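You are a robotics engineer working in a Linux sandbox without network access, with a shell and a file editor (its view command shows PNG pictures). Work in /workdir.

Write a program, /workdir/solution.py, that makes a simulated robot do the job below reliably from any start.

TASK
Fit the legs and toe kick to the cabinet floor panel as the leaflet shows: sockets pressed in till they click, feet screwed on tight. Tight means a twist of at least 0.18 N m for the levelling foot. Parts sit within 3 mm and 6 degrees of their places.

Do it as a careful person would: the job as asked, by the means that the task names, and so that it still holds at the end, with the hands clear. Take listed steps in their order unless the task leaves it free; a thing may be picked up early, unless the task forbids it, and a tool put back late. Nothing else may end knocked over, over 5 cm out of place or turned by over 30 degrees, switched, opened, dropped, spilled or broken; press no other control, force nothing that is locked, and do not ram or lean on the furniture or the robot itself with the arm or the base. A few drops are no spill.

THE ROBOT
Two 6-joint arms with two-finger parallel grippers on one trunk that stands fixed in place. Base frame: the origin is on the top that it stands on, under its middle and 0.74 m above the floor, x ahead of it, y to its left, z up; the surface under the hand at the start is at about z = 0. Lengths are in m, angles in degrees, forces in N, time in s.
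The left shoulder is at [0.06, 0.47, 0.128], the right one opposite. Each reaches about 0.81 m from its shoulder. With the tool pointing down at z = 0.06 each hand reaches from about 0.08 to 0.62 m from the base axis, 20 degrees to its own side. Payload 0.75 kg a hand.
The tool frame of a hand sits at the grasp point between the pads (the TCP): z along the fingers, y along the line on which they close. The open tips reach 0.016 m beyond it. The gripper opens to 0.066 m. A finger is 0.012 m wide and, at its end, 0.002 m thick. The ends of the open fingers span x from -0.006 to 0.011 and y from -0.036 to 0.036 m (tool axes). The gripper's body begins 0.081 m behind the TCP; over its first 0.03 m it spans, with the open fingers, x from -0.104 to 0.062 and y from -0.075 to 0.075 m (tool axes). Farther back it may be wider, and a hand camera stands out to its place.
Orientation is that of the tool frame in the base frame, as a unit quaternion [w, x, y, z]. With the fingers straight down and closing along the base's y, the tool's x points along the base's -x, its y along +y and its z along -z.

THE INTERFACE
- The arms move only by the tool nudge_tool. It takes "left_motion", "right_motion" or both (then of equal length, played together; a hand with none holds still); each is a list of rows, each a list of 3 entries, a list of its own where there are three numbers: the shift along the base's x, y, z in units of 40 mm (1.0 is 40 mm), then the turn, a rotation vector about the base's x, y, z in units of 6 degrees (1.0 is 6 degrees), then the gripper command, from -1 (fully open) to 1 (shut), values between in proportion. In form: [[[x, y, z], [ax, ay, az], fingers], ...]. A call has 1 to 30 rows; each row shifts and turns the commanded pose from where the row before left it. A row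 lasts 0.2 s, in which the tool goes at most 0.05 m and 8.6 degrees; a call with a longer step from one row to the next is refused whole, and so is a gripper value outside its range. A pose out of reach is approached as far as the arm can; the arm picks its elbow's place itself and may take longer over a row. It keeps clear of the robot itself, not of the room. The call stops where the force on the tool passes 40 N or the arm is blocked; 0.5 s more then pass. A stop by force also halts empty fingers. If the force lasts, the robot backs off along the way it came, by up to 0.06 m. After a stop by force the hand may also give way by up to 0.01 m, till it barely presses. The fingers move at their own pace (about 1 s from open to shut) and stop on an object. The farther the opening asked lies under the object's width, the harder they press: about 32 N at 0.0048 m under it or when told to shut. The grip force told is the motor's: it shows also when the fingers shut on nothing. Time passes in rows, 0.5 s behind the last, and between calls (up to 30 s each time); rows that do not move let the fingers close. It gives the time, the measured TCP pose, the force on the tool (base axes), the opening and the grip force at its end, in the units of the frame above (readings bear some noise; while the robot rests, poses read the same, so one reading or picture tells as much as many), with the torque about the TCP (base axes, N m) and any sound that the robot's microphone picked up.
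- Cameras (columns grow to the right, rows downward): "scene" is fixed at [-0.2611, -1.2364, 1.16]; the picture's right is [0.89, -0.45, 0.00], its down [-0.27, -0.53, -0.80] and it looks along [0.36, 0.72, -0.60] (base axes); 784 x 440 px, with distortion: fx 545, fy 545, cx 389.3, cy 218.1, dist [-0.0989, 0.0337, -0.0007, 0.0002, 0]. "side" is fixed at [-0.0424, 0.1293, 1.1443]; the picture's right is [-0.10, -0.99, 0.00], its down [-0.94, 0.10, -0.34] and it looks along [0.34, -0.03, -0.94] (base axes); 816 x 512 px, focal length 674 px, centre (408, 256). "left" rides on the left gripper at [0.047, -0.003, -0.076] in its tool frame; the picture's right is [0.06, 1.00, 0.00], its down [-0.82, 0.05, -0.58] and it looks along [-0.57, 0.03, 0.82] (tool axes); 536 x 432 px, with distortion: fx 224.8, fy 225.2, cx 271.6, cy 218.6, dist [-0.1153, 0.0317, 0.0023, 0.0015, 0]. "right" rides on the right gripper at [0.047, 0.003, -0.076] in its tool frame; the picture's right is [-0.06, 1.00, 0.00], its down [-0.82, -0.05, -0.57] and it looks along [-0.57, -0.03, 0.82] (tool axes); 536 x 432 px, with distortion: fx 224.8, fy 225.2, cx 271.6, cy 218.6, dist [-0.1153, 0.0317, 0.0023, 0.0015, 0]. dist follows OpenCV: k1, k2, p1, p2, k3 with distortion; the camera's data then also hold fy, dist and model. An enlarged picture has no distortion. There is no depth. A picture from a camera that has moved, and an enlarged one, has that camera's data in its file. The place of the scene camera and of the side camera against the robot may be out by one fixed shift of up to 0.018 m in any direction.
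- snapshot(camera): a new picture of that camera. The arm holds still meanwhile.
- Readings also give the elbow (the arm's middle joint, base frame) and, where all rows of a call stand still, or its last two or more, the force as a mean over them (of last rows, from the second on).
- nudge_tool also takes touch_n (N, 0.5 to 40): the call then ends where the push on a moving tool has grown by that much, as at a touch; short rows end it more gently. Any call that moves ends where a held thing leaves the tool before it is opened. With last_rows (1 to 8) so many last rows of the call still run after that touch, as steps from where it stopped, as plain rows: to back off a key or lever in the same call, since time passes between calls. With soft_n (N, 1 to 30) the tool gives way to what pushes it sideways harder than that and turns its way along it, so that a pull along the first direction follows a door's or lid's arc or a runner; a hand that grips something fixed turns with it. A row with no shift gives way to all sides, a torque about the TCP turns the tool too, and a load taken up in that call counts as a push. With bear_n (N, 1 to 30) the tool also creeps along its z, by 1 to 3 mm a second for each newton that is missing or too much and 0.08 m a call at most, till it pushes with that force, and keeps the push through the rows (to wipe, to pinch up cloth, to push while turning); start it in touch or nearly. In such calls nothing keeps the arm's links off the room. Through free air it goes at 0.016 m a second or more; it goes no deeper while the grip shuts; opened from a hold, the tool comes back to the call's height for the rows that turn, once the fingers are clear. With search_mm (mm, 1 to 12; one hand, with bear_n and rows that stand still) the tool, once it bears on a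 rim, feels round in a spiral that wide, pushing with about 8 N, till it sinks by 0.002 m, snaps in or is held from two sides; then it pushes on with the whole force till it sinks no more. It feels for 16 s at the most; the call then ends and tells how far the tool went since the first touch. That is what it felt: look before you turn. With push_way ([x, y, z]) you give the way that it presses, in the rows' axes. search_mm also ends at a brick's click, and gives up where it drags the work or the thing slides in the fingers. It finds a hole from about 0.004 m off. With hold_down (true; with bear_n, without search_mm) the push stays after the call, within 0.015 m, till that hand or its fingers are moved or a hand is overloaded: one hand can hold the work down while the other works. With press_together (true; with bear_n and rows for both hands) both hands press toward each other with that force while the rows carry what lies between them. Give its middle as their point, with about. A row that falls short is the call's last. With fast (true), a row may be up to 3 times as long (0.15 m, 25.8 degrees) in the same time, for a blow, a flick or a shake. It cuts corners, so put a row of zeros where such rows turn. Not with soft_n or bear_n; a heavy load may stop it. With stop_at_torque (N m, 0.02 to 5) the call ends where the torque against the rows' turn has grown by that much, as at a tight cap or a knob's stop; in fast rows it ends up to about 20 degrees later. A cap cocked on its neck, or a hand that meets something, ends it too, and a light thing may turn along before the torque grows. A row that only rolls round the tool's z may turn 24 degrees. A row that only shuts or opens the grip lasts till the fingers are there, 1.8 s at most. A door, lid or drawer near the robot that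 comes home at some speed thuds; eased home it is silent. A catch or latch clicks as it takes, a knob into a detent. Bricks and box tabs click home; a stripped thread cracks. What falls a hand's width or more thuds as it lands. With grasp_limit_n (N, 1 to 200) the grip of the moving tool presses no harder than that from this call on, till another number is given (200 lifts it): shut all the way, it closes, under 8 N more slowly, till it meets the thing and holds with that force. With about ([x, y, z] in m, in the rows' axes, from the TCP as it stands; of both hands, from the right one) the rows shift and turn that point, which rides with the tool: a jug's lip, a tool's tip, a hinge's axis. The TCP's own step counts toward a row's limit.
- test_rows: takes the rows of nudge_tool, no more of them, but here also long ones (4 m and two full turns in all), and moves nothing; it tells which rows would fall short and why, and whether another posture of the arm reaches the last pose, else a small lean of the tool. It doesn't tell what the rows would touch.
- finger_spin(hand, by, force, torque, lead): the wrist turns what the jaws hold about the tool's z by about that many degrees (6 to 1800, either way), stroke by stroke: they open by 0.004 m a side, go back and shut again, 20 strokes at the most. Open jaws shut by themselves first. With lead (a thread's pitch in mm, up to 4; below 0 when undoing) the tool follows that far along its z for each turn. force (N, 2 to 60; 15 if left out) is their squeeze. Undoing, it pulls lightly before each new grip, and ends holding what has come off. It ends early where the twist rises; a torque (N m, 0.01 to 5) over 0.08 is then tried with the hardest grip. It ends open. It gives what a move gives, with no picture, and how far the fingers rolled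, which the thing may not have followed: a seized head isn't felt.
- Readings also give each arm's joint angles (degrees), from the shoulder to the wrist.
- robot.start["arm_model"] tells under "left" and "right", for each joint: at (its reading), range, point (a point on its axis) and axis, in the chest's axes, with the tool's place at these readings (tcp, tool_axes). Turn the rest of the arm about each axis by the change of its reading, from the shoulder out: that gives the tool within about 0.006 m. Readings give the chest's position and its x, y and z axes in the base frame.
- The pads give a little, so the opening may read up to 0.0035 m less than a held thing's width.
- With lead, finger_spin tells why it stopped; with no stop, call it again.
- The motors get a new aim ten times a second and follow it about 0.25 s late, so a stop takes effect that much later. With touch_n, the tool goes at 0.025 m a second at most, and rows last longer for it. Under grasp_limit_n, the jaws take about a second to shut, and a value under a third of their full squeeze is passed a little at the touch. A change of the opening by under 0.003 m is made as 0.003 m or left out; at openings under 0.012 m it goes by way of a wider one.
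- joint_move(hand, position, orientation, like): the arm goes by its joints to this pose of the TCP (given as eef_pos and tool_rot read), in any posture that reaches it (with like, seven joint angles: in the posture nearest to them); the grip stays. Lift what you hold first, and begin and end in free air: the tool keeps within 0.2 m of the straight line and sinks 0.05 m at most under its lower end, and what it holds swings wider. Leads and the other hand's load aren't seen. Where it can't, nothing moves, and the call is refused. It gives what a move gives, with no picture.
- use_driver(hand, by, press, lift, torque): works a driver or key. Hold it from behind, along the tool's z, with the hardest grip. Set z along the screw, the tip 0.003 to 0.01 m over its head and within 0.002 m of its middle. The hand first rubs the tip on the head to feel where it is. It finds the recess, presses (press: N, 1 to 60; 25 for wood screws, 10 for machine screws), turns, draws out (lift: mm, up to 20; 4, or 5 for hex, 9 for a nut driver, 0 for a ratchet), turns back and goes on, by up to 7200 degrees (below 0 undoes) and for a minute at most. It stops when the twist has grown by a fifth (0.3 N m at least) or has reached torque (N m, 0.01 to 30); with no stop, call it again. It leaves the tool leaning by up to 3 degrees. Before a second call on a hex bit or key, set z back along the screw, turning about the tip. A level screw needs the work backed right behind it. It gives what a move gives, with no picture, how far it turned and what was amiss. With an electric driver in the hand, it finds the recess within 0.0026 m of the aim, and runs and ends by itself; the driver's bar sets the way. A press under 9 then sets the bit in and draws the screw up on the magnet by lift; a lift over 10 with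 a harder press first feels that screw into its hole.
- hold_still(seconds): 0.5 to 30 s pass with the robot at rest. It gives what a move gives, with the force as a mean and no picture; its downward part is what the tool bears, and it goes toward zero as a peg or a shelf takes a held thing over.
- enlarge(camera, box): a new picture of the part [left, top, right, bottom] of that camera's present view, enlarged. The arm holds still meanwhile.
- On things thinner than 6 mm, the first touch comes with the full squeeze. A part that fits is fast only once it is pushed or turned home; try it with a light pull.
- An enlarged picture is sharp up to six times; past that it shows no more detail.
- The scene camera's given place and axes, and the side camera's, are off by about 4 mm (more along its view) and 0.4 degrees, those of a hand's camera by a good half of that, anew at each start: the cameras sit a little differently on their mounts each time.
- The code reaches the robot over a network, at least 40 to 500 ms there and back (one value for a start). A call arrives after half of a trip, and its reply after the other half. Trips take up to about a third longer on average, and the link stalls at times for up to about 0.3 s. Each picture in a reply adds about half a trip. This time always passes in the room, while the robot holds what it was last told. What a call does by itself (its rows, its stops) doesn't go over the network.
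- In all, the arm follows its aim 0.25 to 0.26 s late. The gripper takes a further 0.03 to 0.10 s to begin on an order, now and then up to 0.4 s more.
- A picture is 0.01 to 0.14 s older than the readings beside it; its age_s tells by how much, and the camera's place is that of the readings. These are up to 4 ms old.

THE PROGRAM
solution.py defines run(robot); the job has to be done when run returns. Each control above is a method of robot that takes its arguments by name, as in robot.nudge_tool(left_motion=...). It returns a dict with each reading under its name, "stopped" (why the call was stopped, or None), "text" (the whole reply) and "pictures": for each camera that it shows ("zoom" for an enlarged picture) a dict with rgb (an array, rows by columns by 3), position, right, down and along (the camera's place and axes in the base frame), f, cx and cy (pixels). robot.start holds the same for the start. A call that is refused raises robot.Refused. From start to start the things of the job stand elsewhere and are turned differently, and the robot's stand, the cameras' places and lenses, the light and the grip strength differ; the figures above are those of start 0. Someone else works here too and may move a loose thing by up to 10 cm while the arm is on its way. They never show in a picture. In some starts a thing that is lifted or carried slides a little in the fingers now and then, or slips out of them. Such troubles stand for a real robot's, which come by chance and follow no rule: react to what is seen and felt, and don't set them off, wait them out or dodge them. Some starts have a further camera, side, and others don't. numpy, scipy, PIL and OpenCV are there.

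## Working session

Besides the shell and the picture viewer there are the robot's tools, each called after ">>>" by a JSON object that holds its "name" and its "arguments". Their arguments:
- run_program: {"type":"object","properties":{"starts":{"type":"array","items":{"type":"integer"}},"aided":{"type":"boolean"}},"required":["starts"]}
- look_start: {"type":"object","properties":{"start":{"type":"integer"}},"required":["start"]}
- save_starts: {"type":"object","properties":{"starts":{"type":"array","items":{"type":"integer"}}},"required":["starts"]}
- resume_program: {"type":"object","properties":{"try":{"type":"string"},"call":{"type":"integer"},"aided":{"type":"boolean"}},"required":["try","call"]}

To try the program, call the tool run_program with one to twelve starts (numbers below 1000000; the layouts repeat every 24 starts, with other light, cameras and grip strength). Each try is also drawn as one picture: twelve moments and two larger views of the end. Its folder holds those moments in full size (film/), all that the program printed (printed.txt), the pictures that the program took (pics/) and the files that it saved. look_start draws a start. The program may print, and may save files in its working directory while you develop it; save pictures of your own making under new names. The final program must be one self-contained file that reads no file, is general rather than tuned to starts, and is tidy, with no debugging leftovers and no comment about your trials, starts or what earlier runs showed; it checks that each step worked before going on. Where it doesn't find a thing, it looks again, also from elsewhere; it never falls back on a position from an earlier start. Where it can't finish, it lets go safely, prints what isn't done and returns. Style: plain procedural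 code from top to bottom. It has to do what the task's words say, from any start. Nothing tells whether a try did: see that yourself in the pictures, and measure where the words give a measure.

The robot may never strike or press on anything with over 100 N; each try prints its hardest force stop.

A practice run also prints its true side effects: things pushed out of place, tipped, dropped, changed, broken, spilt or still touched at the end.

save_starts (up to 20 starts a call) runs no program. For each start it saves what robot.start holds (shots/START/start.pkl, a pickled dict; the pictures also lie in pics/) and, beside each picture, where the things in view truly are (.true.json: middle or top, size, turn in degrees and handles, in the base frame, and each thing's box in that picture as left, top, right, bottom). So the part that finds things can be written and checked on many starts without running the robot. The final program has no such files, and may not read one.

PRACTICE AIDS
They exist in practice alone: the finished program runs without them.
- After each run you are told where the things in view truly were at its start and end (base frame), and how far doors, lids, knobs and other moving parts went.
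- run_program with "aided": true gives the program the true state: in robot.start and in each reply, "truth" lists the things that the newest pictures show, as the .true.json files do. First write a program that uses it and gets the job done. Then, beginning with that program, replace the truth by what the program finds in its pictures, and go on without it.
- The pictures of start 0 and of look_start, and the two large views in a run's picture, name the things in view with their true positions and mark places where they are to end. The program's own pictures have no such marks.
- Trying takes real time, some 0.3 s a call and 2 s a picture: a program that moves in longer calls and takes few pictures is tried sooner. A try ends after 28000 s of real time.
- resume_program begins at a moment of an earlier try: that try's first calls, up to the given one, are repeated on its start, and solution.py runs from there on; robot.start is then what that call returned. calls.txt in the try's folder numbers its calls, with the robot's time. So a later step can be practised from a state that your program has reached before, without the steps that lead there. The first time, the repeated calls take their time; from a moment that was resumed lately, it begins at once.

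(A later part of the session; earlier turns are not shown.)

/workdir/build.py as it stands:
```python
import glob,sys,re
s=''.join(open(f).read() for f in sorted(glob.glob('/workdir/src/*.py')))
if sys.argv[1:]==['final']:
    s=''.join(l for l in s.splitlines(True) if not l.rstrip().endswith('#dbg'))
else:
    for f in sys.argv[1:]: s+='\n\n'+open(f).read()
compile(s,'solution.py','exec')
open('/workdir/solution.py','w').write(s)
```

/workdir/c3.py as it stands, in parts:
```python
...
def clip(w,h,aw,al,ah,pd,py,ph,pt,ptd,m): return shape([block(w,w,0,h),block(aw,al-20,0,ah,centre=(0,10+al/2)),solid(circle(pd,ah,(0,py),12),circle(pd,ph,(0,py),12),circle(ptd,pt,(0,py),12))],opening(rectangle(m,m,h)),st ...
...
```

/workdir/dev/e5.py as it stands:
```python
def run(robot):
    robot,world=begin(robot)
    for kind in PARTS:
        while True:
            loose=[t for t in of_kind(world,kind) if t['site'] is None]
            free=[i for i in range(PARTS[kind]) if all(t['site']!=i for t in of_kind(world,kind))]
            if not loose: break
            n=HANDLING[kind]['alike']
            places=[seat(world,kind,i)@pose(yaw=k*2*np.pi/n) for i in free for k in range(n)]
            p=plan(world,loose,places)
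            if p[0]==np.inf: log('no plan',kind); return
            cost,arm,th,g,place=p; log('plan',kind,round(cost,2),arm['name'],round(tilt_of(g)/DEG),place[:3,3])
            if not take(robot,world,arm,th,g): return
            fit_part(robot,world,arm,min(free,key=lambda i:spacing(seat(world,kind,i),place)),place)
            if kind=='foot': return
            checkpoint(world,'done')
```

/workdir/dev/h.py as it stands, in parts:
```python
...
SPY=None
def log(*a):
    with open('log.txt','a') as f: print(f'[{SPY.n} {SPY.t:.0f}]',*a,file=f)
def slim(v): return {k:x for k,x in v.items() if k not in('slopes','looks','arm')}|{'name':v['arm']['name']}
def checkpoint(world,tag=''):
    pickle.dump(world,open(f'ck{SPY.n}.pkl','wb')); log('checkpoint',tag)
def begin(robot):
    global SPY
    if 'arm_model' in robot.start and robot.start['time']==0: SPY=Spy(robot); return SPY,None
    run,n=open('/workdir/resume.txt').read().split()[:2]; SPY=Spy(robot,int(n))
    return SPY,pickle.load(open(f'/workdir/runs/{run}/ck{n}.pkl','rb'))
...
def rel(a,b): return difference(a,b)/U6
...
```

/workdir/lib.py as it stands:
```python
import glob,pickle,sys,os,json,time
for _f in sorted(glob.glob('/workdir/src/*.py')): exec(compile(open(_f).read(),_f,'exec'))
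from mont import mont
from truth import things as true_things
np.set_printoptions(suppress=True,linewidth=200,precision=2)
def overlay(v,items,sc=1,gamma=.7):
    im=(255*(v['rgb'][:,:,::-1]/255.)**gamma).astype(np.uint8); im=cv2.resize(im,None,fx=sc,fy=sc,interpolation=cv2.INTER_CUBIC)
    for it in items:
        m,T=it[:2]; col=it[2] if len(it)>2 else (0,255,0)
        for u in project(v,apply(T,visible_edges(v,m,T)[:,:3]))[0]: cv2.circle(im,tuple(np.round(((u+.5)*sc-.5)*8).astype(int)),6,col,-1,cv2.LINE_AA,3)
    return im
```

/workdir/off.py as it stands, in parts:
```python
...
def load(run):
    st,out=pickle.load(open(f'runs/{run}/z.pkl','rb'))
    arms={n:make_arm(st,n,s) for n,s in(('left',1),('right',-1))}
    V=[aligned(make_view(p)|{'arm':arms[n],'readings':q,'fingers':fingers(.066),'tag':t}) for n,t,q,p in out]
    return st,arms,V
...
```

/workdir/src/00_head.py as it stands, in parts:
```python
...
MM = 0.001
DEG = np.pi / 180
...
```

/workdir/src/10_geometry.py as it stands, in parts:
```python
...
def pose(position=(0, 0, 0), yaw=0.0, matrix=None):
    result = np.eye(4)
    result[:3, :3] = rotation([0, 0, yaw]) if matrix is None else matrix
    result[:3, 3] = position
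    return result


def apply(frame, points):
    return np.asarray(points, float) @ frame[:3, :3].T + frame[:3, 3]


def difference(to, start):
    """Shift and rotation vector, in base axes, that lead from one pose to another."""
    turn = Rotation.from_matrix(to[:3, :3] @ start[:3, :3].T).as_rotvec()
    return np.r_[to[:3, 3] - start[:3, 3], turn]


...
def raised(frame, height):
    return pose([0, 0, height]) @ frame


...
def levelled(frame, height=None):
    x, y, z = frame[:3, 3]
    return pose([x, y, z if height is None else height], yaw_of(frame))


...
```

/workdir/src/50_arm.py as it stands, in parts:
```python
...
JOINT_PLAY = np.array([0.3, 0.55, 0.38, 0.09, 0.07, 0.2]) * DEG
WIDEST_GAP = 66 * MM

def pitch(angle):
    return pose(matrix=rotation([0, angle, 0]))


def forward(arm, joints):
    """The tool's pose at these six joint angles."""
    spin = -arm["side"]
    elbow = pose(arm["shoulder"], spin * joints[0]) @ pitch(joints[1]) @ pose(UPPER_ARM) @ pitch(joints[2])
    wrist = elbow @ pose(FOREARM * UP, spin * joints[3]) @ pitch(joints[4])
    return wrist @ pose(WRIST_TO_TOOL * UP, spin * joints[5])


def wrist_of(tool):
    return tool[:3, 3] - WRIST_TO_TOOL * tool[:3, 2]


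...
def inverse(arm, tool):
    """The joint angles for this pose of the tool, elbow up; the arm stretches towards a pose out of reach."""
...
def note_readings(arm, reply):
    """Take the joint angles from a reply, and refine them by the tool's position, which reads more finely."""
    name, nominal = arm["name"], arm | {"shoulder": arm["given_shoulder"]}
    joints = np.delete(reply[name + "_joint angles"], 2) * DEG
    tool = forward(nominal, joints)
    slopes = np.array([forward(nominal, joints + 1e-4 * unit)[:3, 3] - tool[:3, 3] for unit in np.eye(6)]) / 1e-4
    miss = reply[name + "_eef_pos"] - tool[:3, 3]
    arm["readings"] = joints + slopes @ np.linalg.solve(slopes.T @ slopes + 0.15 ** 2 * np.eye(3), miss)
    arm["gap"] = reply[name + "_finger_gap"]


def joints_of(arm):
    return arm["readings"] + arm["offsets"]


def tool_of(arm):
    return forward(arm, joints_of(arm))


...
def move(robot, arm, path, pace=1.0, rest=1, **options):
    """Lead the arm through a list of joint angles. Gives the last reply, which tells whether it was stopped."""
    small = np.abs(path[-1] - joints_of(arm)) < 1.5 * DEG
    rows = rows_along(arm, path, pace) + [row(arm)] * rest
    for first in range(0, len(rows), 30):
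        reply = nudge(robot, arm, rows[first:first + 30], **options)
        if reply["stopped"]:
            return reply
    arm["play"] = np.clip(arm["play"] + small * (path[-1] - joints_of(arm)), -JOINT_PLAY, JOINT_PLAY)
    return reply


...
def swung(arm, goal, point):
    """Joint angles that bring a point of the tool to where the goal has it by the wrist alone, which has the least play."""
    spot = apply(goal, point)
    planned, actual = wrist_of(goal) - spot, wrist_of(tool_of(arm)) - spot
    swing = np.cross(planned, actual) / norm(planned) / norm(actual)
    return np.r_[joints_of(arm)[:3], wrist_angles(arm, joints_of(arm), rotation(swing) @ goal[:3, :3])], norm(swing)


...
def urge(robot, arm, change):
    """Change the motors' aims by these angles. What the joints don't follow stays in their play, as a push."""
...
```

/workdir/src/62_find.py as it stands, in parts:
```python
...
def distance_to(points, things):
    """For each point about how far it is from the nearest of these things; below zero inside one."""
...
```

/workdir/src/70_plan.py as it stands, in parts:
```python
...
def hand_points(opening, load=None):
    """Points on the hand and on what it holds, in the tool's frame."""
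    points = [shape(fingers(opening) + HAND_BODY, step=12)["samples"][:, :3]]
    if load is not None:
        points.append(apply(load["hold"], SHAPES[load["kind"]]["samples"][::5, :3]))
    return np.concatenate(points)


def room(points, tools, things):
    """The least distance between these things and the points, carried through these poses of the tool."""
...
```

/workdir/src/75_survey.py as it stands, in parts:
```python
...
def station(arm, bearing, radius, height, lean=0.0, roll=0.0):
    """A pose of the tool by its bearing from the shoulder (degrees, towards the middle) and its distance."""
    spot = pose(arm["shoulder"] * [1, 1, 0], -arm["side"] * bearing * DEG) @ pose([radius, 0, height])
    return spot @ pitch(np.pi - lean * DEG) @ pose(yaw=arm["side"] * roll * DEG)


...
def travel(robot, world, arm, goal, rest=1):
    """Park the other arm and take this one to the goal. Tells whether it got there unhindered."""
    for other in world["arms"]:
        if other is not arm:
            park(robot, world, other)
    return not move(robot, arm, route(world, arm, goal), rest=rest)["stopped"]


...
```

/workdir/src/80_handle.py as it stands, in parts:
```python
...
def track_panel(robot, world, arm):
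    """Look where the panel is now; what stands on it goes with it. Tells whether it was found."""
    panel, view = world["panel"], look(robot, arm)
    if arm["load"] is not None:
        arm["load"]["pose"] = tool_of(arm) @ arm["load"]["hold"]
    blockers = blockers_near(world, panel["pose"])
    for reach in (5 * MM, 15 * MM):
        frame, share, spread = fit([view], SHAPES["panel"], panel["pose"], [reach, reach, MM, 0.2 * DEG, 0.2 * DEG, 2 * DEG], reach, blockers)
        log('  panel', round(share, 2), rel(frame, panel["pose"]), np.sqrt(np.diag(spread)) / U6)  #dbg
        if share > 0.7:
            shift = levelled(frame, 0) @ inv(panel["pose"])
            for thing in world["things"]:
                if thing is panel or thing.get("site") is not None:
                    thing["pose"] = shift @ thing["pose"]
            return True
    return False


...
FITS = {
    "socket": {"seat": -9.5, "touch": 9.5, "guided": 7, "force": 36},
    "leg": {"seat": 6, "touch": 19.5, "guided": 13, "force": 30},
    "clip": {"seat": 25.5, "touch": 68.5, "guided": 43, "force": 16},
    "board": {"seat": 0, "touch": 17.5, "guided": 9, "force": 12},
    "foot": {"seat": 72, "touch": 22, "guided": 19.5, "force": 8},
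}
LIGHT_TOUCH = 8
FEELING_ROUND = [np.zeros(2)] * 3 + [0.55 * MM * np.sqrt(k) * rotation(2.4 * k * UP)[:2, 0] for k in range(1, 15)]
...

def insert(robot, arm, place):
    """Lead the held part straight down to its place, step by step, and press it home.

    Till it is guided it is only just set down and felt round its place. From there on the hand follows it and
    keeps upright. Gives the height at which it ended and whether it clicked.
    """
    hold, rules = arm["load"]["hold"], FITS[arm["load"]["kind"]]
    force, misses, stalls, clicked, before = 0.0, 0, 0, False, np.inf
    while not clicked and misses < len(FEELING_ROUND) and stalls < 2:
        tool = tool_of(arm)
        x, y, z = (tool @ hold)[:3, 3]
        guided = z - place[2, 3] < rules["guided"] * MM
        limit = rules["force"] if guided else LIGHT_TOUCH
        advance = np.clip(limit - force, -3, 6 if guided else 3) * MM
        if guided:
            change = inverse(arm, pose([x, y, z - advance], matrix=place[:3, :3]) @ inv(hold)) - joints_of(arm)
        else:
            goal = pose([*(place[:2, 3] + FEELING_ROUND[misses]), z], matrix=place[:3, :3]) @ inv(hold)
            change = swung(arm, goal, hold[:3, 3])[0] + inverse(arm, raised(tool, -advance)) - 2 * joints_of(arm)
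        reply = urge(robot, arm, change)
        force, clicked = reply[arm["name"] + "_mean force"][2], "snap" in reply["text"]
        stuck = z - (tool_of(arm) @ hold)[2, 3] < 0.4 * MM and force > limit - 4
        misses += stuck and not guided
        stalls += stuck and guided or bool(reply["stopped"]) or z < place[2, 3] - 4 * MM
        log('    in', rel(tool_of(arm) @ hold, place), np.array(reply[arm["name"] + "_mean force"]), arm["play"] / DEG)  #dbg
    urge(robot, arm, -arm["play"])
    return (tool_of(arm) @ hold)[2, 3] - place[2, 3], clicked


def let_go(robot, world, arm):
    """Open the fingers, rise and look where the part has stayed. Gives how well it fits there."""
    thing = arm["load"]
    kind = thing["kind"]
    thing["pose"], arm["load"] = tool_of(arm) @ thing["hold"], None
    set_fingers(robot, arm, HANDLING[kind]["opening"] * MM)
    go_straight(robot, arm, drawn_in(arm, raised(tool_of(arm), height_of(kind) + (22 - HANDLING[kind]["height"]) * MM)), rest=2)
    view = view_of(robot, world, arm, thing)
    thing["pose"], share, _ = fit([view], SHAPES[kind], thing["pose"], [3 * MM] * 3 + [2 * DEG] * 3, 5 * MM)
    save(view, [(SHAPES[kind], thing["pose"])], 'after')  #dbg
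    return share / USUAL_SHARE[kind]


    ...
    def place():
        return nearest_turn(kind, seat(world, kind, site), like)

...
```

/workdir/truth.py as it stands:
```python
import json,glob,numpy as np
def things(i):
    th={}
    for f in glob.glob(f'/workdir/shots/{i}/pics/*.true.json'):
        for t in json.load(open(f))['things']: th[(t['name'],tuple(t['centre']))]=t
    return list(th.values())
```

```bash
cd /workdir && tail -n +96 runs/015_start12/log.txt | cut -c1-200 | head -90
```

```text
[175 298]   panel 1.0 [ 1.41 -3.98  0.38 -0.01 -0.01  0.19] [0.65 0.4  0.69 0.19 0.19 0.27]
[177 301]   load 1.06 [ 0.05  0.16  0.24 -0.68  0.36 -1.72]
[178 302]     settle [-3.38 -3.88  2.77] [-0.04 -0.35 -0.65] [ 0.3   0.55 -0.38 -0.09  0.07 -0.2 ]
[179 303]     settle [-0.19 -0.45  1.34] [ 0.15 -0.2  -0.15] [ 0.3   0.55 -0.38 -0.09  0.07 -0.2 ]
[179 303] checkpoint over
[180 305]     in [ 1.21 -2.35 13.16 -0.75 -0.23 -0.25] [-1.59  3.34  2.03] [ 0.28  0.69 -0.08 -0.02  0.33 -0.12]
[181 306]     in [ 0.23  0.23  9.35  0.03  0.13 -0.24] [-4.72  9.74  0.95] [ 0.29  0.56  0.24 -0.06 -0.11  0.14]
[182 307]     in [ 0.21  0.25  9.16  0.04  0.14 -0.24] [-5.22 11.06  3.47] [ 0.29  0.69  0.55 -0.02 -0.57  0.38]
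[183 308]     in [ 0.6   0.1   8.24 -0.07  0.16 -0.06] [0.11 1.4  7.48] [ 0.32  0.77  0.77  0.03 -0.84  0.42]
[184 309]     in [ 0.63 -0.05  7.94 -0.1   0.15 -0.08] [0.45 0.69 7.35] [ 0.32  0.78  0.8   0.18 -0.8   0.35]
[185 311]     in [ 0.36 -0.51  6.74 -0.26  0.13 -0.07] [ 3.72 -5.72  9.53] [ 0.3   0.82  0.58  0.32 -0.41  0.19]
[186 312]     in [ 0.86 -0.55  5.87 -0.56 -0.14 -0.05] [ 2.91 -4.23 12.07] [ 0.4   1.58 -0.01  0.13  0.    0.33]
[187 313]     in [ 0.94 -0.53  5.64 -0.22 -0.26 -0.04] [-8.53 18.04 11.05] [ 0.36  2.19 -0.15  0.26 -0.15  0.34]
[188 314]     in [ 1.67 -2.09  5.15 -0.53 -0.52  0.07] [-4.42  8.75 15.8 ] [ 0.27  2.69 -0.25  0.59  0.13  0.04]
[189 315]     in [ 1.97 -2.45  3.46 -0.32 -0.32 -0.04] [-10.38  19.31  16.53] [ 0.23  3.22 -0.57  0.75  0.34 -0.02]
[190 317]     in [ 3.11 -4.76  1.62 -0.35 -0.08  0.07] [-10.08  18.46  17.42] [ 0.25  3.03  0.52  0.62 -0.21  0.04]
[191 318]     in [ 3.3  -4.96  1.55 -0.37 -0.09  0.08] [-10.59  20.73  21.51] [ 0.28  3.64  0.41  0.52 -0.34  0.03]
[192 319]     in [ 4.64 -7.5   1.06 -0.71 -0.37 -0.  ] [-12.03  22.7   22.33] [ 0.28  3.91  0.72  0.53 -0.13  0.  ]
[193 320]     in [ 5.26 -8.41  1.02 -0.71 -0.38  0.04] [-12.75  23.58  24.32] [ 0.29  4.75  0.04  0.61  0.51 -0.15]
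[194 321]   call nudge_tool {} | stops so far: 2, the hardest at 40 N stopped in row 3 (left hand): the force on the tool passed its limit at 40 N (the readings are from after the stop); the commanded
[194 321]     in [ 6.08 -9.67  1.26 -0.39 -0.22  0.07] [-14.08  25.67  26.2 ] [0. 0. 0. 0. 0. 0.]
[195 322]     in [ 6.08 -9.67  1.23 -0.35 -0.2   0.08] [-8.93 18.13  0.96] [-0.02  0.73 -0.37  0.06  0.03 -0.12]
[196 324]     in [ 6.33 -9.98  1.15 -0.2  -0.13  0.15] [-10.32  19.36   5.33] [-0.04  1.13 -0.07  0.12 -0.46 -0.23]
[197 325]     in [  6.44 -10.28   1.12  -0.15  -0.25   0.01] [-10.96  19.56  10.  ] [-0.1   1.6   0.1   0.28 -0.85 -0.28]
[198 326]     in [  7.5  -11.97   0.94  -0.63  -0.32  -0.04] [-3.44  3.81 13.89] [-0.07  2.05  0.17  0.24 -0.65 -0.23]
[199 327]     in [  8.17 -13.25   0.97  -0.85  -0.33  -0.  ] [-10.23  17.04  14.85] [-0.03  2.93 -0.62  0.17  0.16 -0.3 ]
[200 328]     in [  9.25 -14.76   0.63  -0.53  -0.29   0.13] [-10.22  18.11  16.19] [-0.03  3.26 -0.34  0.23  0.13 -0.44]
[201 330]     in [  9.36 -14.95   0.56  -0.52  -0.33   0.04] [-11.95  20.19  20.73] [-0.05  4.21 -1.21  0.34  0.64 -0.61]
[202 331]   call nudge_tool {} | heard: snap stops so far: 2, the hardest at 40 N
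[202 331]     in [ 10.89 -17.52   0.51  -0.59  -0.41  -0.1 ] [-12.77  22.08  21.45] [-0.05  4.32 -0.48  0.37  0.53 -0.48]
[206 335]   result 0.7 True 1.08 [ 10.07 -17.77   1.14   0.79   0.83   0.17] ([0.405, -0.101, 0.027], 92.0, 1, [0.009, 0.045]) ([0.388, 0.023, 0.009], -88.0, 0, [0.0, 0.018])
[206 335] checkpoint done
[206 335] plan leg 0.02 right 0 [ 0.28 -0.09  0.02]
[209 346]   seen leg 1.15 [-0.66  1.24  1.3   0.12  0.36 -5.59]
[210 348]     settle [-4.06  0.49 -1.61] [ 0.32 -0.03  0.37] [ 0.3   0.55  0.38 -0.04 -0.07  0.2 ]
[211 349]     settle [-2.18 -0.35 -1.3 ] [-0.49 -0.27  0.85] [ 0.3  -0.26  0.37 -0.09  0.06  0.2 ]
[212 350]     settle [ 0.89  1.17 -0.  ] [ 0.04  0.22 -0.12] [-0.02  0.55  0.11  0.09  0.07 -0.15]
[213 351]     settle [-0.04  1.7   1.48] [ 0.34  0.42 -0.28] [-0.    0.25  0.08  0.02 -0.07  0.2 ]
[214 352]     settle [-0.46 -0.83  1.37] [-0.39  0.57  0.01] [-0.02  0.3   0.05  0.09  0.07  0.11]
[215 354]   gap 28.9 [ 0.33  0.65 -1.46  0.36 -0.56 -0.21]
[217 358]   panel 0.16 [ 1.86  0.71 -0.02 -0.   -0.    0.75] [2.25 1.53 0.99 0.2  0.2  0.98]
[217 358]   panel 0.42 [ 7.68  0.12 -0.24  0.03  0.02  0.23] [1.16 0.94 0.7  0.19 0.19 0.48]
[219 360]   load 1.2 [-0.08 -0.29 -0.27 -0.31  0.13  0.08]
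[220 361]     settle [ 1.36 -0.9   0.19] [-0.04  0.08 -0.44] [ 0.06  0.55  0.38 -0.04 -0.07  0.2 ]
[220 361] checkpoint over
[221 363]     in [-1.37  0.73 20.8   0.07 -0.1   0.44] [-0.74  0.    4.88] [ 0.07  0.64  0.34 -0.41 -0.06  0.76]
[222 364]     in [-1.21  0.89 20.82 -0.1  -0.52  0.24] [ 2.24  4.51 12.29] [-0.19  0.82  0.66 -0.3  -0.51  0.7 ]
[223 365]     in [-1.18  0.95 20.88 -0.06 -0.57  0.27] [1.13 2.93 7.21] [-0.21  0.7   0.26 -0.6   0.11  1.04]
[224 366]     in [-0.55  0.   20.9  -0.28 -0.75 -0.42] [-3.6  -4.3   4.33] [-0.24  0.75  0.35 -0.66 -0.08  0.62]
[225 367]     in [-0.2   0.32 20.86 -0.4  -1.12 -0.1 ] [-1.05 -0.74 11.62] [-0.45  0.89  0.7  -0.25 -0.6   0.21]
[226 369]     in [-0.11  0.31 20.94 -0.38 -1.13 -0.11] [-0.11  1.73  8.28] [-0.44  0.75  0.34 -0.42  0.11  0.16]
[227 370]     in [-0.02  0.31 20.94 -0.38 -1.14 -0.11] [-2.56 -1.76  5.09] [-0.43  0.73  0.31 -0.5   0.01  0.09]
[228 371]     in [ 0.14  0.51 20.93 -0.32 -1.18 -0.01] [ 1.05  5.09 11.59] [-0.43  0.91  0.62 -0.34 -0.2   0.06]
[229 372]     in [ 0.4   0.47 20.91 -0.32 -1.28  0.03] [-0.19  3.68  7.04] [-0.44  0.76  0.24 -0.56  0.5   0.13]
[230 373]     in [ 0.4   0.47 20.91 -0.32 -1.28  0.03] [-0.74  1.38  6.31] [-0.44  0.82  0.35 -0.32  0.26  0.11]
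[231 375]     in [ 0.61  0.32 20.92 -0.37 -1.35  0.08] [-0.01  1.97  8.02] [-0.46  0.91  0.54 -0.21  0.42  0.15]
[232 376]     in [ 0.54  0.11 20.94 -0.42 -1.32 -0.03] [-1.28 -0.63  6.48] [-0.46  0.9   0.56 -0.36  0.22  0.19]
[233 377]     in [ 0.58  0.18 20.9  -0.36 -1.35 -0.02] [ 2.23  5.69 11.31] [-0.46  1.03  0.66  0.11  0.18  0.04]
[234 378]     in [-0.52 -2.7  20.65 -0.92 -0.94 -0.18] [-1.65 -1.22  4.09] [-0.35  0.82  0.33 -0.2   0.34  0.08]
[235 379]     in [ 0.29 -1.02 20.64 -0.57 -1.13 -0.06] [ 0.33  2.11 13.04] [-0.36  0.99  0.67  0.07 -0.72 -0.04]
[236 381]     in [ 0.3  -0.91 20.71 -0.46 -0.98 -0.12] [-3.22 -4.72  3.91] [-0.25  0.83  0.34  0.27 -0.01 -0.12]
[237 382]     in [ 0.35 -0.72 20.61 -0.41 -1.   -0.12] [ 0.76  1.24 10.72] [-0.26  1.    0.65  0.65 -0.23 -0.34]
[238 383]     in [ 0.27 -0.63 20.59 -0.32 -0.84  0.33] [-2.2  -3.59  5.74] [-0.16  0.85  0.34  0.17  0.02  0.23]
[239 384]     in [ 0.43  0.57 20.95  0.15 -0.7   0.06] [ 2.51  2.7  13.68] [-0.01  1.07  0.52  0.35 -0.33  0.41]
[243 389]   result 21.0 False 1.26 [ 0.37  0.34 20.69  0.1   0.36 -0.04] ([0.286, -0.088, 0.088], -88.0, 0, [0.044, 0.132]) ([0.388, 0.024, 0.009], -88.0, 0, [0.0, 0.018])
[243 389] checkpoint done
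[243 389] plan leg 0.03 left 0 [0.27 0.16 0.02]
[246 398]   seen leg 1.2 [ 0.61 -1.56  0.74 -0.02  0.13 -7.57]
[247 400]     settle [-5.09 -1.72 -5.9 ] [ 0.77 -0.16 -0.49] [ 0.3   0.55  0.38 -0.09 -0.07 -0.2 ]
[248 401]     settle [-3.71 -1.49  1.16] [-0.3  -0.21 -0.43] [ 0.3   0.35 -0.25 -0.09 -0.07  0.2 ]
[249 403]     settle [-0.32  0.44  1.2 ] [-0.04  0.06 -0.21] [ 0.3  -0.55  0.38 -0.02 -0.03 -0.02]
[250 404]   gap 28.9 [ 0.37 -0.47 -1.15  0.01 -0.19  0.15]
[252 409]   panel 0.15 [ 0.81  1.17  0.    0.   -0.   -0.65] [1.37 0.8  0.95 0.2  0.2  0.62]
[252 409]   panel 0.44 [ 8.48  0.31  0.38  0.02 -0.03  0.19] [1.27 1.05 0.74 0.19 0.19 0.59]
[254 411]   load 1.34 [ 0.5   0.97  0.14 -0.19 -0.45 -0.1 ]
[255 412]     settle [-0.47 -3.45 -3.42] [-0.06  0.05  0.3 ] [ 0.3   0.55  0.19 -0.01 -0.07  0.2 ]
[256 414]     settle [-1.89 -0.27 -1.86] [0.03 0.24 0.21] [ 0.3   0.55 -0.14  0.09 -0.07  0.2 ]
[256 414] checkpoint over
[257 415]     in [ 2.54 -1.   25.31 -0.25 -0.29 -0.16] [-3.16  6.57 12.81] [ 0.33  0.67  0.3   0.4  -0.24  0.28]
[258 416]     in [ 2.42 -1.22 25.39 -0.37 -0.02  0.13] [-2.93  7.27  6.85] [0.5  0.42 0.04 0.45 0.71 0.3 ]
[259 417]     in [ 2.27 -1.1  25.19 -0.32  0.14  0.24] [-0.34  3.54  7.8 ] [0.57 0.41 0.25 0.63 0.89 0.07]
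[260 418]     in [ 0.27 -0.56 24.72 -0.16  0.59  0.24] [-0.1   3.43  6.61] [ 0.56  0.35  0.27  0.65  1.13 -0.18]
[261 420]     in [-0.18 -0.39 24.66 -0.19  0.81 -0.39] [0.94 1.48 8.69] [0.66 0.43 0.43 0.45 1.04 0.38]
[262 421]     in [-0.58  0.05 24.25 -0.05  0.92 -0.2 ] [0.94 2.88 8.06] [0.65 0.32 0.36 0.45 0.95 0.58]
[263 422]     in [-0.78  0.16 24.15 -0.02  0.94 -0.11] [2.35 1.13 9.06] [0.64 0.31 0.33 0.43 0.72 0.7 ]
[264 423]     in [-0.96  0.19 24.18 -0.02  1.04 -0.04] [-0.18  3.41  6.44] [0.67 0.22 0.24 0.01 0.79 0.93]
[265 424]     in [-1.05  0.04 24.12 -0.08  0.96  0.4 ] [ 3.2  -1.43 13.47] [0.63 0.39 0.33 0.11 0.58 0.46]
[266 426]     in [-1.04  0.11 24.11 -0.03  0.9   0.33] [-1.37  4.91  6.7 ] [ 0.58  0.19 -0.02 -0.12  0.74  0.18]
[267 427]     in [-1.01 -0.02 24.14 -0.02  0.91  0.13] [-1.83  4.58  6.27] [ 0.58  0.25  0.17 -0.4   0.6   0.15]
[268 428]     in [-1.01 -0.1  23.98 -0.    0.93  0.12] [-3.46  7.55  9.99] [ 0.57  0.32  0.39 -0.3   0.01 -0.  ]
```

```bash
cd /workdir && cat > dev/e6.py <<'E'
def run(robot):
    robot,world=begin(robot); out=[]
    for arm in world['arms']:
        arm['opening']=0.0
        c=[station(arm,b,r,.018) for b in range(-30,70,4) for r in (.3,.33,.36)]
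        T=max(c,key=lambda T:distance_to(T[None,:3,3]-[0,0,.005],world['things'])[0]+min(.05,room(hand_points(0.),[T],world['things'])))
        travel(robot,world,arm,raised(T,.01)); D=[]
        def rec(r): D.append((arm['play'].copy(),joints_of(arm),r[arm['name']+'_mean force'],r[arm['name']+'_ft_torque']))
        f=0
        while f<22:
            t=tool_of(arm); r=urge(robot,arm,inverse(arm,raised(levelled(T,t[2,3])@pitch(np.pi)@pose(yaw=0) if 0 else pose([*T[:2,3],t[2,3]],matrix=T[:3,:3]),-.004))-joints_of(arm)); f=r[arm['name']+'_mean force'][2]; rec(r)
        for j,s in ((4,.9),(3,1.2)):
            for d in [1]*3+[-1]*6+[1]*3: rec(urge(robot,arm,np.eye(6)[j]*d*s*DEG))
        urge(robot,arm,-arm['play']); out.append((arm,D))
    pickle.dump(out,open('k.pkl','wb'))
E
python build.py dev/h.py dev/e6.py; echo "011_start21 67" > resume.txt
cat > k4.py <<'E'
from lib import *
def jac(a,q): return np.array([difference(forward(a,q+1e-5*e)@pose([0,0,.016]),forward(a,q)@pose([0,0,.016]))/1e-5 for e in np.eye(6)]).T
for arm,D in pickle.load(open(sys.argv[1]+'/k.pkl','rb')):
    for E,q,F,M in D:
        J=jac(arm,q); print(E/DEG,-J[:3].T@F,np.array(F),M,(forward(arm,q)@pose([0,0,.016]))[:3,3]/MM)
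    print()
E
```

```text
(no output)
```

>>> {"name": "resume_program", "arguments": {"try": "011_start21", "call": 67}}

```text
start 21: the program ran to its end; ended at 265 s after 67 calls; force stops 1, the hardest at 40 N; side effects: none; picture: runs/016_start21/film.png
truly, at the start (base frame, m): cabinet floor panel middle [0.319, -0.066, 0.009], turned 166.0 degrees; square leg middle [0.51, -0.32, 0.044], turned -12.0 degrees; square leg middle [0.29, -0.52, 0.044], turned -124.0 degrees; square leg middle [0.567, -0.36, 0.044], turned -127.0 degrees; square leg middle [0.232, -0.312, 0.044], turned 103.0 degrees; toe kick clip middle [0.15, 0.255, 0.015], turned -73.0 degrees; toe kick clip middle [0.609, 0.227, 0.015], turned -169.0 degrees; toe kick board middle [0.38, 0.37, 0.056], turned 0.0 degrees; leg socket middle [0.256, 0.189, 0.018], turned -91.0 degrees; levelling foot middle [0.487, -0.436, 0.018], turned -2.0 degrees; leg socket middle [0.23, 0.454, 0.018], turned 160.0 degrees; levelling foot middle [0.211, -0.556, 0.018], turned 72.0 degrees; leg socket middle [0.394, 0.206, 0.018], turned -89.0 degrees; levelling foot middle [0.021, -0.175, 0.018], turned -96.0 degrees; leg socket middle [0.06, 0.153, 0.018], turned -15.0 degrees; levelling foot middle [0.302, -0.363, 0.018], turned 103.0 degrees
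truly, at the end (base frame, m): cabinet floor panel middle [0.319, -0.066, 0.009], turned 166.0 degrees; square leg middle [0.51, -0.32, 0.044], turned -12.0 degrees; square leg middle [0.29, -0.52, 0.044], turned -124.0 degrees; square leg middle [0.567, -0.36, 0.044], turned -127.0 degrees; square leg middle [0.232, -0.312, 0.044], turned 103.0 degrees; toe kick clip middle [0.15, 0.255, 0.015], turned -73.0 degrees; toe kick clip middle [0.609, 0.227, 0.015], turned -169.0 degrees; toe kick board middle [0.38, 0.37, 0.056], turned 0.0 degrees; leg socket middle [0.256, 0.189, 0.018], turned -91.0 degrees; levelling foot middle [0.487, -0.436, 0.018], turned -2.0 degrees; leg socket middle [0.23, 0.454, 0.018], turned 160.0 degrees; levelling foot middle [0.211, -0.556, 0.018], turned 72.0 degrees; leg socket middle [0.394, 0.206, 0.018], turned -89.0 degrees; levelling foot middle [0.021, -0.175, 0.018], turned -96.0 degrees; leg socket middle [0.06, 0.153, 0.018], turned -15.0 degrees; levelling foot middle [0.302, -0.363, 0.018], turned 103.0 degrees
```

```bash
cd /workdir && python k4.py runs/016_start21; cat runs/016_start21/log.txt
```

```text
[-0.15  0.56  0.23 -0.03  0.15  0.24] [-0.5   1.39  1.46 -0.24  0.37  0.  ] [ 2.17 -0.36  3.29] [-0.02, 0.17, -0.02] [368.41 650.82   3.69]
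[-0.01  0.77  0.   -0.16  0.41  0.41] [-0.35  1.6   1.54 -0.16  0.34  0.  ] [ 1.84 -0.05  3.88] [0.0, 0.17, -0.03] [368.51 650.76   0.11]
[ 0.16  1.   -0.03 -0.21  0.09  0.67] [ 0.17  1.65  0.17  0.08 -0.59  0.  ] [-2.59 -0.97  5.58] [-0.08, 0.05, 0.06] [367.63 650.82  -2.58]
[0.36 0.94 0.15 0.14 0.09 0.44] [ 0.58  2.16  0.44  0.27 -0.61  0.  ] [-3.27 -0.05  7.04] [-0.11, 0.05, -0.07] [368.73 652.93  -6.26]
[ 0.65  1.15  0.49  0.29 -0.09  0.21] [1.01 3.77 2.6  0.46 0.16 0.  ] [-0.84  2.75 10.15] [-0.16, 0.05, 0.03] [369.73 653.54  -7.53]
[ 1.04  1.38  0.75  0.34  0.16 -0.02] [1.06 4.7  3.5  0.47 0.38 0.  ] [-0.08  3.32 12.34] [-0.18, -0.03, 0.13] [370.5  654.32  -9.06]
[ 1.38  1.66  1.05  0.62  0.39 -0.25] [1.73 6.32 5.79 0.78 1.24 0.  ] [ 2.36  6.92 15.28] [-0.19, -0.01, 0.24] [370.59 654.83 -10.15]
[ 1.74  2.09  1.34  0.9   0.55 -0.38] [2.37 7.31 6.48 1.06 1.3  0.  ] [ 1.67  8.54 17.91] [-0.24, 0.03, 0.21] [370.58 654.93 -10.25]
[2.06 2.54 1.6  1.17 0.77 0.39] [2.77 9.29 8.47 1.24 1.81 0.  ] [ 3.09 10.64 22.46] [-0.09, 0.11, 0.07] [370.81 654.78 -10.35]
[2.12 2.52 1.67 1.05 1.56 0.39] [3.36 7.35 6.63 1.49 1.38 0.  ] [ 0.61 11.08 17.86] [0.08, -0.5, -0.01] [370.8  654.83 -10.23]
[2.11 2.52 1.67 1.04 2.46 0.39] [3.03 7.39 8.87 1.34 2.84 0.  ] [ 6.94 13.72 15.38] [0.1, -0.37, 0.0] [370.89 654.74 -10.23]
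[2.11 2.41 1.87 1.04 3.06 0.39] [3.22 5.49 7.93 1.43 2.99 0.  ] [ 7.39 14.59  9.87] [0.14, -0.8, 0.03] [370.85 654.78 -10.16]
[2.13 2.38 1.9  1.05 2.09 0.09] [3.27 6.69 7.61 1.46 2.28 0.  ] [ 4.46 13.06 14.42] [-0.01, -0.67, 0.02] [370.7  654.82 -10.23]
[2.07 2.38 1.89 1.17 1.19 0.09] [3.16 8.08 8.87 1.42 2.54 0.  ] [ 5.65 13.39 17.78] [-0.3, 0.03, 0.19] [370.71 654.77 -10.24]
[2.09 2.37 1.89 1.18 0.29 0.09] [3.09 9.36 8.57 1.39 1.83 0.  ] [ 2.84 11.52 22.58] [-0.35, 0.03, 0.16] [370.61 654.86 -10.32]
[ 2.11  2.39  1.69  1.14 -0.01  0.29] [ 3.09 10.    8.62  1.37  1.63  0.  ] [ 1.87 10.95 24.7 ] [-0.25, -0.01, 0.15] [371.26 655.35 -10.97]
[ 2.14  2.31  1.51  1.16 -0.31  0.29] [3.3  9.21 6.96 1.45 0.89 0.  ] [-1.48  9.61 23.82] [-0.28, 0.0, -0.03] [371.83 655.92 -12.13]
[ 2.16  2.23  1.3   1.17 -0.32  0.19] [3.5  8.52 6.   1.5  0.58 0.  ] [-3.15  9.23 22.45] [-0.39, -0.05, -0.08] [373.16 656.87 -13.43]
[2.15 2.23 1.27 1.16 0.66 0.19] [3.09 8.59 7.33 1.33 1.42 0.  ] [ 0.82 10.25 21.12] [-0.18, 0.09, -0.11] [373.3  656.82 -13.54]
[2.15 2.23 1.3  1.16 1.48 0.19] [3.38 6.25 5.65 1.45 1.24 0.  ] [-0.13 10.62 15.  ] [-0.11, -0.52, -0.04] [373.25 656.78 -13.43]
[2.13 2.12 1.49 1.15 2.07 0.19] [2.91 5.15 6.17 1.26 2.   0.  ] [ 3.74 11.42 10.57] [0.11, -0.51, 0.12] [373.22 656.65 -13.38]
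[2.49 2.01 1.64 1.58 1.85 0.19] [3.97 5.23 5.86 1.68 1.79 0.  ] [ 1.31 13.32 11.18] [0.13, -0.49, 0.03] [373.12 656.73 -13.56]
[2.73 1.97 1.69 2.25 1.75 0.09] [4.42 5.11 5.8  1.85 1.81 0.  ] [ 0.67 14.38 10.84] [0.14, -0.56, -0.18] [373.01 656.8  -13.59]
[3.13 1.88 1.77 2.55 1.64 0.09] [5.3  5.3  5.64 2.19 1.66 0.  ] [-1.4  15.95 11.71] [0.19, -0.53, -0.13] [373.   656.87 -13.77]
[3.12 1.87 1.79 1.35 1.55 0.09] [4.31 6.01 6.95 1.75 2.23 0.  ] [ 2.32 15.03 12.59] [0.06, -0.38, 0.08] [372.86 656.74 -13.76]
[2.85 1.91 1.78 0.76 1.57 0.19] [3.71 7.07 9.65 1.5  3.56 0.  ] [ 8.6  16.81 13.07] [-0.34, 0.1, 0.24] [372.9  656.65 -13.62]
[2.35 1.94 1.75 0.66 1.64 0.19] [3.24 6.89 9.08 1.38 3.23 0.  ] [ 8.11 15.02 13.14] [-0.32, 0.0, 0.15] [373.06 656.61 -13.55]
[1.93 1.94 1.76 0.45 1.65 0.19] [2.67 6.93 9.57 1.2  3.51 0.  ] [10.16 14.43 12.71] [-0.37, 0.15, 0.18] [373.14 656.66 -13.52]
[1.51 1.95 1.75 0.14 1.64 0.19] [1.65 6.77 9.02 0.83 3.21 0.  ] [10.4  11.34 12.8 ] [-0.36, 0.16, 0.27] [373.26 656.51 -13.41]
[1.   1.96 1.72 0.14 1.67 0.29] [1.21 6.99 9.82 0.73 3.63 0.  ] [12.77 11.33 12.63] [-0.35, 0.12, 0.15] [373.28 656.52 -13.4 ]
[1.07 1.94 1.76 1.17 1.65 0.19] [1.9  5.62 6.94 0.96 2.28 0.  ] [ 6.5   9.84 11.28] [0.1, -0.42, -0.05] [373.38 656.58 -13.38]
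[1.56 1.94 1.76 1.26 1.65 0.19] [2.52 6.02 8.12 1.18 2.91 0.  ] [ 8.1  12.73 11.25] [-0.03, -0.21, -0.01] [373.27 656.57 -13.48]
[1.99 1.96 1.73 1.53 1.68 0.19] [2.98 6.42 8.89 1.32 3.27 0.  ] [ 8.78 14.6  11.73] [-0.08, -0.07, -0.03] [373.07 656.68 -13.51]

[-0.11  0.51 -0.25  0.04  0.28 -0.01] [-0.03  0.32 -1.   -0.01 -0.81  0.  ] [-3.18  1.94  2.2 ] [0.08, 0.06, -0.03] [ 371.37 -649.73    2.58]
[ 0.05  0.8  -0.29 -0.03 -0.7   0.13] [ 0.23  1.04 -3.35  0.11 -2.7   0.  ] [-11.05   5.66   7.39] [-0.03, -0.11, 0.02] [ 371.37 -649.42    0.27]
[ 0.11  1.36 -0.22  0.1  -2.09 -0.13] [ 0.44  5.3  -1.43  0.21 -3.27  0.  ] [-13.5    6.4   20.22] [0.18, 0.45, 0.05] [ 371.33 -649.35    0.1 ]
[ 0.16  1.95 -0.2   0.23 -3.39 -0.39] [ 0.46  8.54 -1.2   0.22 -4.53  0.  ] [-18.47   9.23  31.38] [0.37, 0.58, -0.12] [ 371.32 -649.34   -0.1 ]
[ 0.16  1.95 -0.2   0.23 -2.49 -0.39] [ 0.39  9.01  0.18  0.18 -3.81  0.  ] [-15.5    7.74  31.52] [0.28, 0.67, -0.08] [ 371.32 -649.34   -0.1 ]
[ 0.16  1.97 -0.2   0.23 -1.6  -0.29] [ 0.55  6.79 -2.03  0.26 -4.32  0.  ] [-17.83   8.56  26.16] [-0.06, -0.13, -0.09] [ 371.33 -649.35   -0.02]
[ 0.16  1.93 -0.13  0.23 -0.8  -0.29] [ 0.42  6.77  0.28  0.2  -2.77  0.  ] [-11.44   5.26  23.51] [-0.04, 0.16, -0.08] [ 371.32 -649.35    0.02]
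[ 0.16  1.93 -0.13  0.23 -1.7  -0.29] [ 0.47  6.65 -1.22  0.22 -3.73  0.  ] [-15.33   7.36  24.78] [0.09, 0.03, -0.11] [ 371.32 -649.35    0.02]
[ 0.19  1.92 -0.13  0.15 -2.6  -0.19] [ 0.43  8.29 -0.36  0.2  -3.86  0.  ] [-15.75   7.75  29.58] [0.34, 0.68, -0.1] [ 371.34 -649.29   -0.06]
[0. 0. 0. 0. 0. 0.] [ 0.21  9.16 -0.65  0.1  -4.44  0.  ] [-17.74   9.69  32.93] [-0.03, 0.04, 0.01] [ 370.86 -650.41    0.61]
[-0.05 -0.01  0.02  0.22 -0.29 -0.2 ] [ 0.35  0.51 -0.36  0.16 -0.46  0.  ] [-2.33  0.23  2.19] [0.12, 0.09, 0.05] [ 372.79 -651.89    0.63]
[-0.06  0.02 -0.04  0.12 -0.77  0.2 ] [0.08 1.93 1.38 0.04 0.09 0.  ] [ 0.23 -0.4   5.21] [0.13, 0.35, -0.05] [ 374.07 -652.22    0.6 ]
[-0.08  0.05 -0.09  0.11 -1.21  0.2 ] [-0.06  2.48  0.84 -0.02 -0.49  0.  ] [-1.98  1.34  7.71] [0.21, 0.43, 0.02] [ 375.33 -652.83    0.55]
[-0.08  0.05 -0.09  0.11 -0.31  0.2 ] [ 0.21  1.33  0.53  0.1  -0.21  0.  ] [-1.2   0.02  4.06] [0.18, 0.21, 0.09] [ 375.33 -652.83    0.55]
[-0.08  0.08 -0.06  0.21  0.19  0.  ] [ 0.32 -0.02 -0.58  0.15 -0.38  0.  ] [-1.98  0.12  0.58] [0.0, -0.12, 0.05] [ 374.13 -652.41    0.82]
[-0.11  0.07 -0.07  0.2   0.19  0.  ] [ 0.16 -0.04 -0.45  0.07 -0.28  0.  ] [-1.34  0.27  0.35] [0.02, -0.11, 0.05] [ 371.21 -650.5     0.73]
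[-0.13  0.05 -0.07  0.49  0.    0.  ] [ 0.27 -0.07 -1.01  0.13 -0.65  0.  ] [-2.97  0.84  0.89] [-0.03, 0.05, 0.11] [ 372.03 -647.71    0.65]
[-0.1   0.05 -0.05  0.2   0.01  0.  ] [-0.04  0.1  -0.83 -0.01 -0.59  0.  ] [-2.34  1.43  1.25] [0.0, 0.12, 0.1] [ 374.32 -644.2     0.83]
[-0.14  0.03 -0.05  0.18  0.22  0.  ] [ 0.15  0.15 -0.63  0.08 -0.49  0.  ] [-2.19  0.73  1.24] [0.03, 0.12, 0.07] [ 376.97 -641.33    0.85]
[-0.11  0.03 -0.05 -0.    0.02  0.  ] [ 0.07 -0.35 -1.72  0.07 -0.99  0.  ] [-4.12  2.06  0.66] [0.0, -0.08, 0.08] [ 374.61 -643.65    0.67]
[-0.1   0.05 -0.04 -0.1   0.22  0.  ] [-0.14  0.56  0.66 -0.07  0.2   0.  ] [ 1.   -0.11  1.23] [0.14, 0.06, -0.1] [ 373.64 -646.89    0.75]
[-0.22  0.03 -0.03 -0.31  0.03  0.1 ] [-0.42 -0.18 -1.35 -0.19 -0.83  0.  ] [-2.73  2.92  0.88] [-0.02, -0.09, -0.15] [ 371.96 -648.45    0.69]
[-0.23  0.04 -0.01 -0.41  0.04  0.2 ] [-0.33  0.23  0.53 -0.15  0.25  0.  ] [1.47 0.21 0.24] [0.11, 0.06, -0.17] [ 370.61 -651.27    0.82]
[-0.23  0.02 -0.03 -0.11 -0.07  0.2 ] [-0.09 -0.12 -0.34 -0.05 -0.17  0.  ] [-0.55  0.64 -0.06] [0.02, -0.12, 0.04] [ 367.93 -654.84    0.75]
[-0.22  0.01 -0.01 -0.11 -0.01  0.2 ] [-0.02  0.06 -0.08 -0.01 -0.08  0.  ] [-0.28  0.24  0.3 ] [0.09, 0.07, 0.09] [ 366.49 -658.12    0.87]
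[-0.22  0.02  0.02 -0.31 -0.19  0.2 ] [-0.1  -0.15 -0.19 -0.05 -0.06  0.  ] [-0.12  0.4  -0.31] [-0.12, -0.09, -0.11] [ 368.08 -654.32    0.94]
[-0.19  0.05 -0.01  0.31  0.08  0.2 ] [ 0.17  0.31  0.07  0.08 -0.09  0.  ] [-0.57 -0.2   1.  ] [0.03, 0.13, 0.07] [ 369.58 -653.44    0.97]
[-0.2   0.01  0.01 -0.1   0.1   0.2 ] [-0.16  0.33  0.35 -0.07  0.09  0.  ] [0.58 0.17 0.78] [0.01, 0.11, 0.03] [ 372.01 -649.32    0.7 ]

[115 238]   call nudge_tool {} | stops so far: 1, the hardest at 40 N stopped in row 3 (right hand): the force on the tool passed its limit at 40 N (the readings are from after the stop); the commanded pose is now the measured one
```

```bash
cd /workdir && python - <<'E'
s=open('/workdir/src/50_arm.py').read()
s=s.replace('''WIDEST_GAP =''','''JOINT_STIFFNESS = np.array([100, 265, 227, 40, 45, 30])
WIDEST_GAP =''')
s=s.replace('''def wrist_of(tool):''','''def levers(arm, joints, point=(0, 0, 0)):
    """How a point of the tool moves with each joint: one row for each."""
    spot = apply(forward(arm, joints), point)
    return np.array([apply(forward(arm, joints + 1e-4 * unit), point) - spot for unit in np.eye(6)]) / 1e-4


def wrist_of(tool):''')
s=s.replace('''    tool = forward(nominal, joints)
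    slopes = np.array([forward(nominal, joints + 1e-4 * unit)[:3, 3] - tool[:3, 3] for unit in np.eye(6)]) / 1e-4
    miss = reply[name + "_eef_pos"] - tool[:3, 3]
''','''    slopes, miss = levers(nominal, joints), reply[name + "_eef_pos"] - forward(nominal, joints)[:3, 3]
''')
s=s.replace('''    small = np.abs(path[-1] - joints_of(arm)) < 1.5 * DEG
''','''    small = (np.abs(path[-1] - joints_of(arm)) < 1.5 * DEG) | [True, False, False, False, False, False]
    q0, p0 = joints_of(arm), arm["play"]  #dbg
''')
s=s.replace('''    arm["play"] = np.clip(arm["play"] + small''','''    MOVES.append((SPY.n, arm["name"], q0, p0, list(path), arm["play"], joints_of(arm), reply[arm["name"] + "_ft_force"], arm["load"] is not None))  #dbg
    arm["play"] = np.clip(arm["play"] + small''')
open('/workdir/src/50_arm.py','w').write(s)
s=open('/workdir/src/80_handle.py').read()
a=s.index('def insert('); b=s.index('def let_go')
s=s[:a]+'''def step_down(robot, arm, goal, advance, freedom, force, guided):
    """Aim the held part lower by advance, and have it push straight down where it can't follow.

    goal: the tool's pose at the present height. freedom: the share of the advance that the part is expected to follow.
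    force: what it pushes with now. Once the part is guided, the wrist bears that push and no more, so that nothing
    is pushed sideways.
    """
    joints, point = joints_of(arm), arm["load"]["hold"][:3, 3]
    give = -levers(arm, joints, point)[:, 2] / JOINT_STIFFNESS
    more = advance * (1 - freedom) / (give ** 2 @ JOINT_STIFFNESS)
    change = inverse(arm, raised(goal, -advance * freedom)) - joints + give * more
    bearing = (give * max(force, 0) - arm["play"])[3:]
    if guided:
        change[3:] += bearing
    else:
        change += swung(arm, goal, point)[0] - inverse(arm, goal)
        change[3:] = np.clip(change[3:], bearing - 1.5 * DEG, bearing + 1.5 * DEG)
    return urge(robot, arm, change)


def insert(robot, arm, place):
    """Lead the held part down to its place, step by step, and press it home.

    Till it is guided it is only just set down, and felt round its place. From there on the hand follows it and
    keeps it upright. Gives the height over its place at which it ended and whether it clicked.
    """
    hold, rules = arm["load"]["hold"], FITS[arm["load"]["kind"]]
    sinking = inverse(arm, raised(tool_of(arm), -5 * MM)) - joints_of(arm)
    reply = urge(robot, arm, (np.sign(sinking) * JOINT_PLAY - arm["play"]) * [0, 1, 1, 0, 0, 0])
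    freedom, misses, stalls, stuck = 1.0, 0, 0, False
    while "snap" not in reply["text"] and misses < len(FEELING_ROUND) and stalls < 2:
        x, y, z = (tool_of(arm) @ hold)[:3, 3]
        force = reply[arm["name"] + "_mean force"][2] - FRICTION_READING
        guided = z - place[2, 3] < rules["guided"] * MM
        spot = (x, y) if guided else place[:2, 3] + FEELING_ROUND[misses]
        limit = rules["force"] if guided else 0 if stuck else LIGHT_TOUCH
        compliance = levers(arm, joints_of(arm), hold[:3, 3])[:, 2] ** 2 @ (1 / JOINT_STIFFNESS)
        most = 6 * MM if guided or z - place[2, 3] > (rules["guided"] + 10) * MM and freedom > 0.5 else 3 * MM
        advance = min((limit - force) * compliance * (1 + freedom), max(most, 5 * compliance * guided))
        goal = pose([*spot, z], matrix=place[:3, :3]) @ inv(hold)
        reply = step_down(robot, arm, goal, advance, freedom, force, guided)
        sunk = z - (tool_of(arm) @ hold)[2, 3]
        freedom = np.clip(sunk / max(advance, MM), 0, 1)
        stuck = sunk < 0.4 * MM and limit > 0 and reply[arm["name"] + "_mean force"][2] - FRICTION_READING > limit - 2
        misses += stuck and not guided
        stalls += stuck and guided or bool(reply["stopped"]) or z < place[2, 3] - 4 * MM
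        log('    in', rel(tool_of(arm) @ hold, place), np.array(reply[arm["name"] + "_mean force"]), arm["play"] / DEG, round(advance / MM, 1))  #dbg
    urge(robot, arm, -arm["play"])
    return (tool_of(arm) @ hold)[2, 3] - place[2, 3], "snap" in reply["text"]


'''+s[b:]
s=s.replace('LIGHT_TOUCH = 8','LIGHT_TOUCH = 4\nFRICTION_READING = 3')
s=s.replace('"socket": {"seat": -9.5, "touch": 9.5, "guided": 7, "force": 36}','"socket": {"seat": -9, "touch": 9, "guided": 7.7, "force": 33}')
s=s.replace('''"leg": {"seat": 6, "touch": 19.5, "guided": 13, "force": 30}''','''"leg": {"seat": 6, "touch": 20, "guided": 14, "force": 27}''')
s=s.replace('''"clip": {"seat": 25.5, "touch": 68.5, "guided": 43, "force": 16}''','''"clip": {"seat": 26, "touch": 68, "guided": 43, "force": 14}''')
s=s.replace('for reach in (5 * MM, 15 * MM):','for reach in (5 * MM, 15 * MM, 35 * MM):')
s=s.replace('''2 * DEG], reach, blockers)''','''reach * 5], reach, blockers)''')
open('/workdir/src/80_handle.py','w').write(s)
s=open('/workdir/dev/h.py').read()
s=s.replace("def checkpoint(world,tag=''):\n","MOVES=[]\ndef checkpoint(world,tag=''):\n    pickle.dump(MOVES,open('moves.pkl','wb'))\n")
open('/workdir/dev/h.py','w').write(s)
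E
python build.py dev/h.py dev/e5.py; echo "011_start12 68" > resume.txt
cat > lg.py <<'E'
import sys,re,glob
f=sorted(glob.glob(f'/workdir/runs/{sys.argv[1]}*/log.txt'))[0]
a,b=(int(x) for x in (sys.argv[2:4] or (0,99999))); skip=sys.argv[4:] 
for l in open(f):
    m=re.match(r'\[(\d+) ',l)
    if m and a<=int(m[1])<=b and not any(k in l for k in skip):
        l=re.sub(r'(\d\.\d)\d+',r'\1',l); l=re.sub(r' +',' ',l).replace('[ ','[').replace(' ]',']').replace('-0.0','0').replace('-0. ','0 ').replace('0.0','0')
        print(l.strip()[:260])
E
```

```text
(no output)
```

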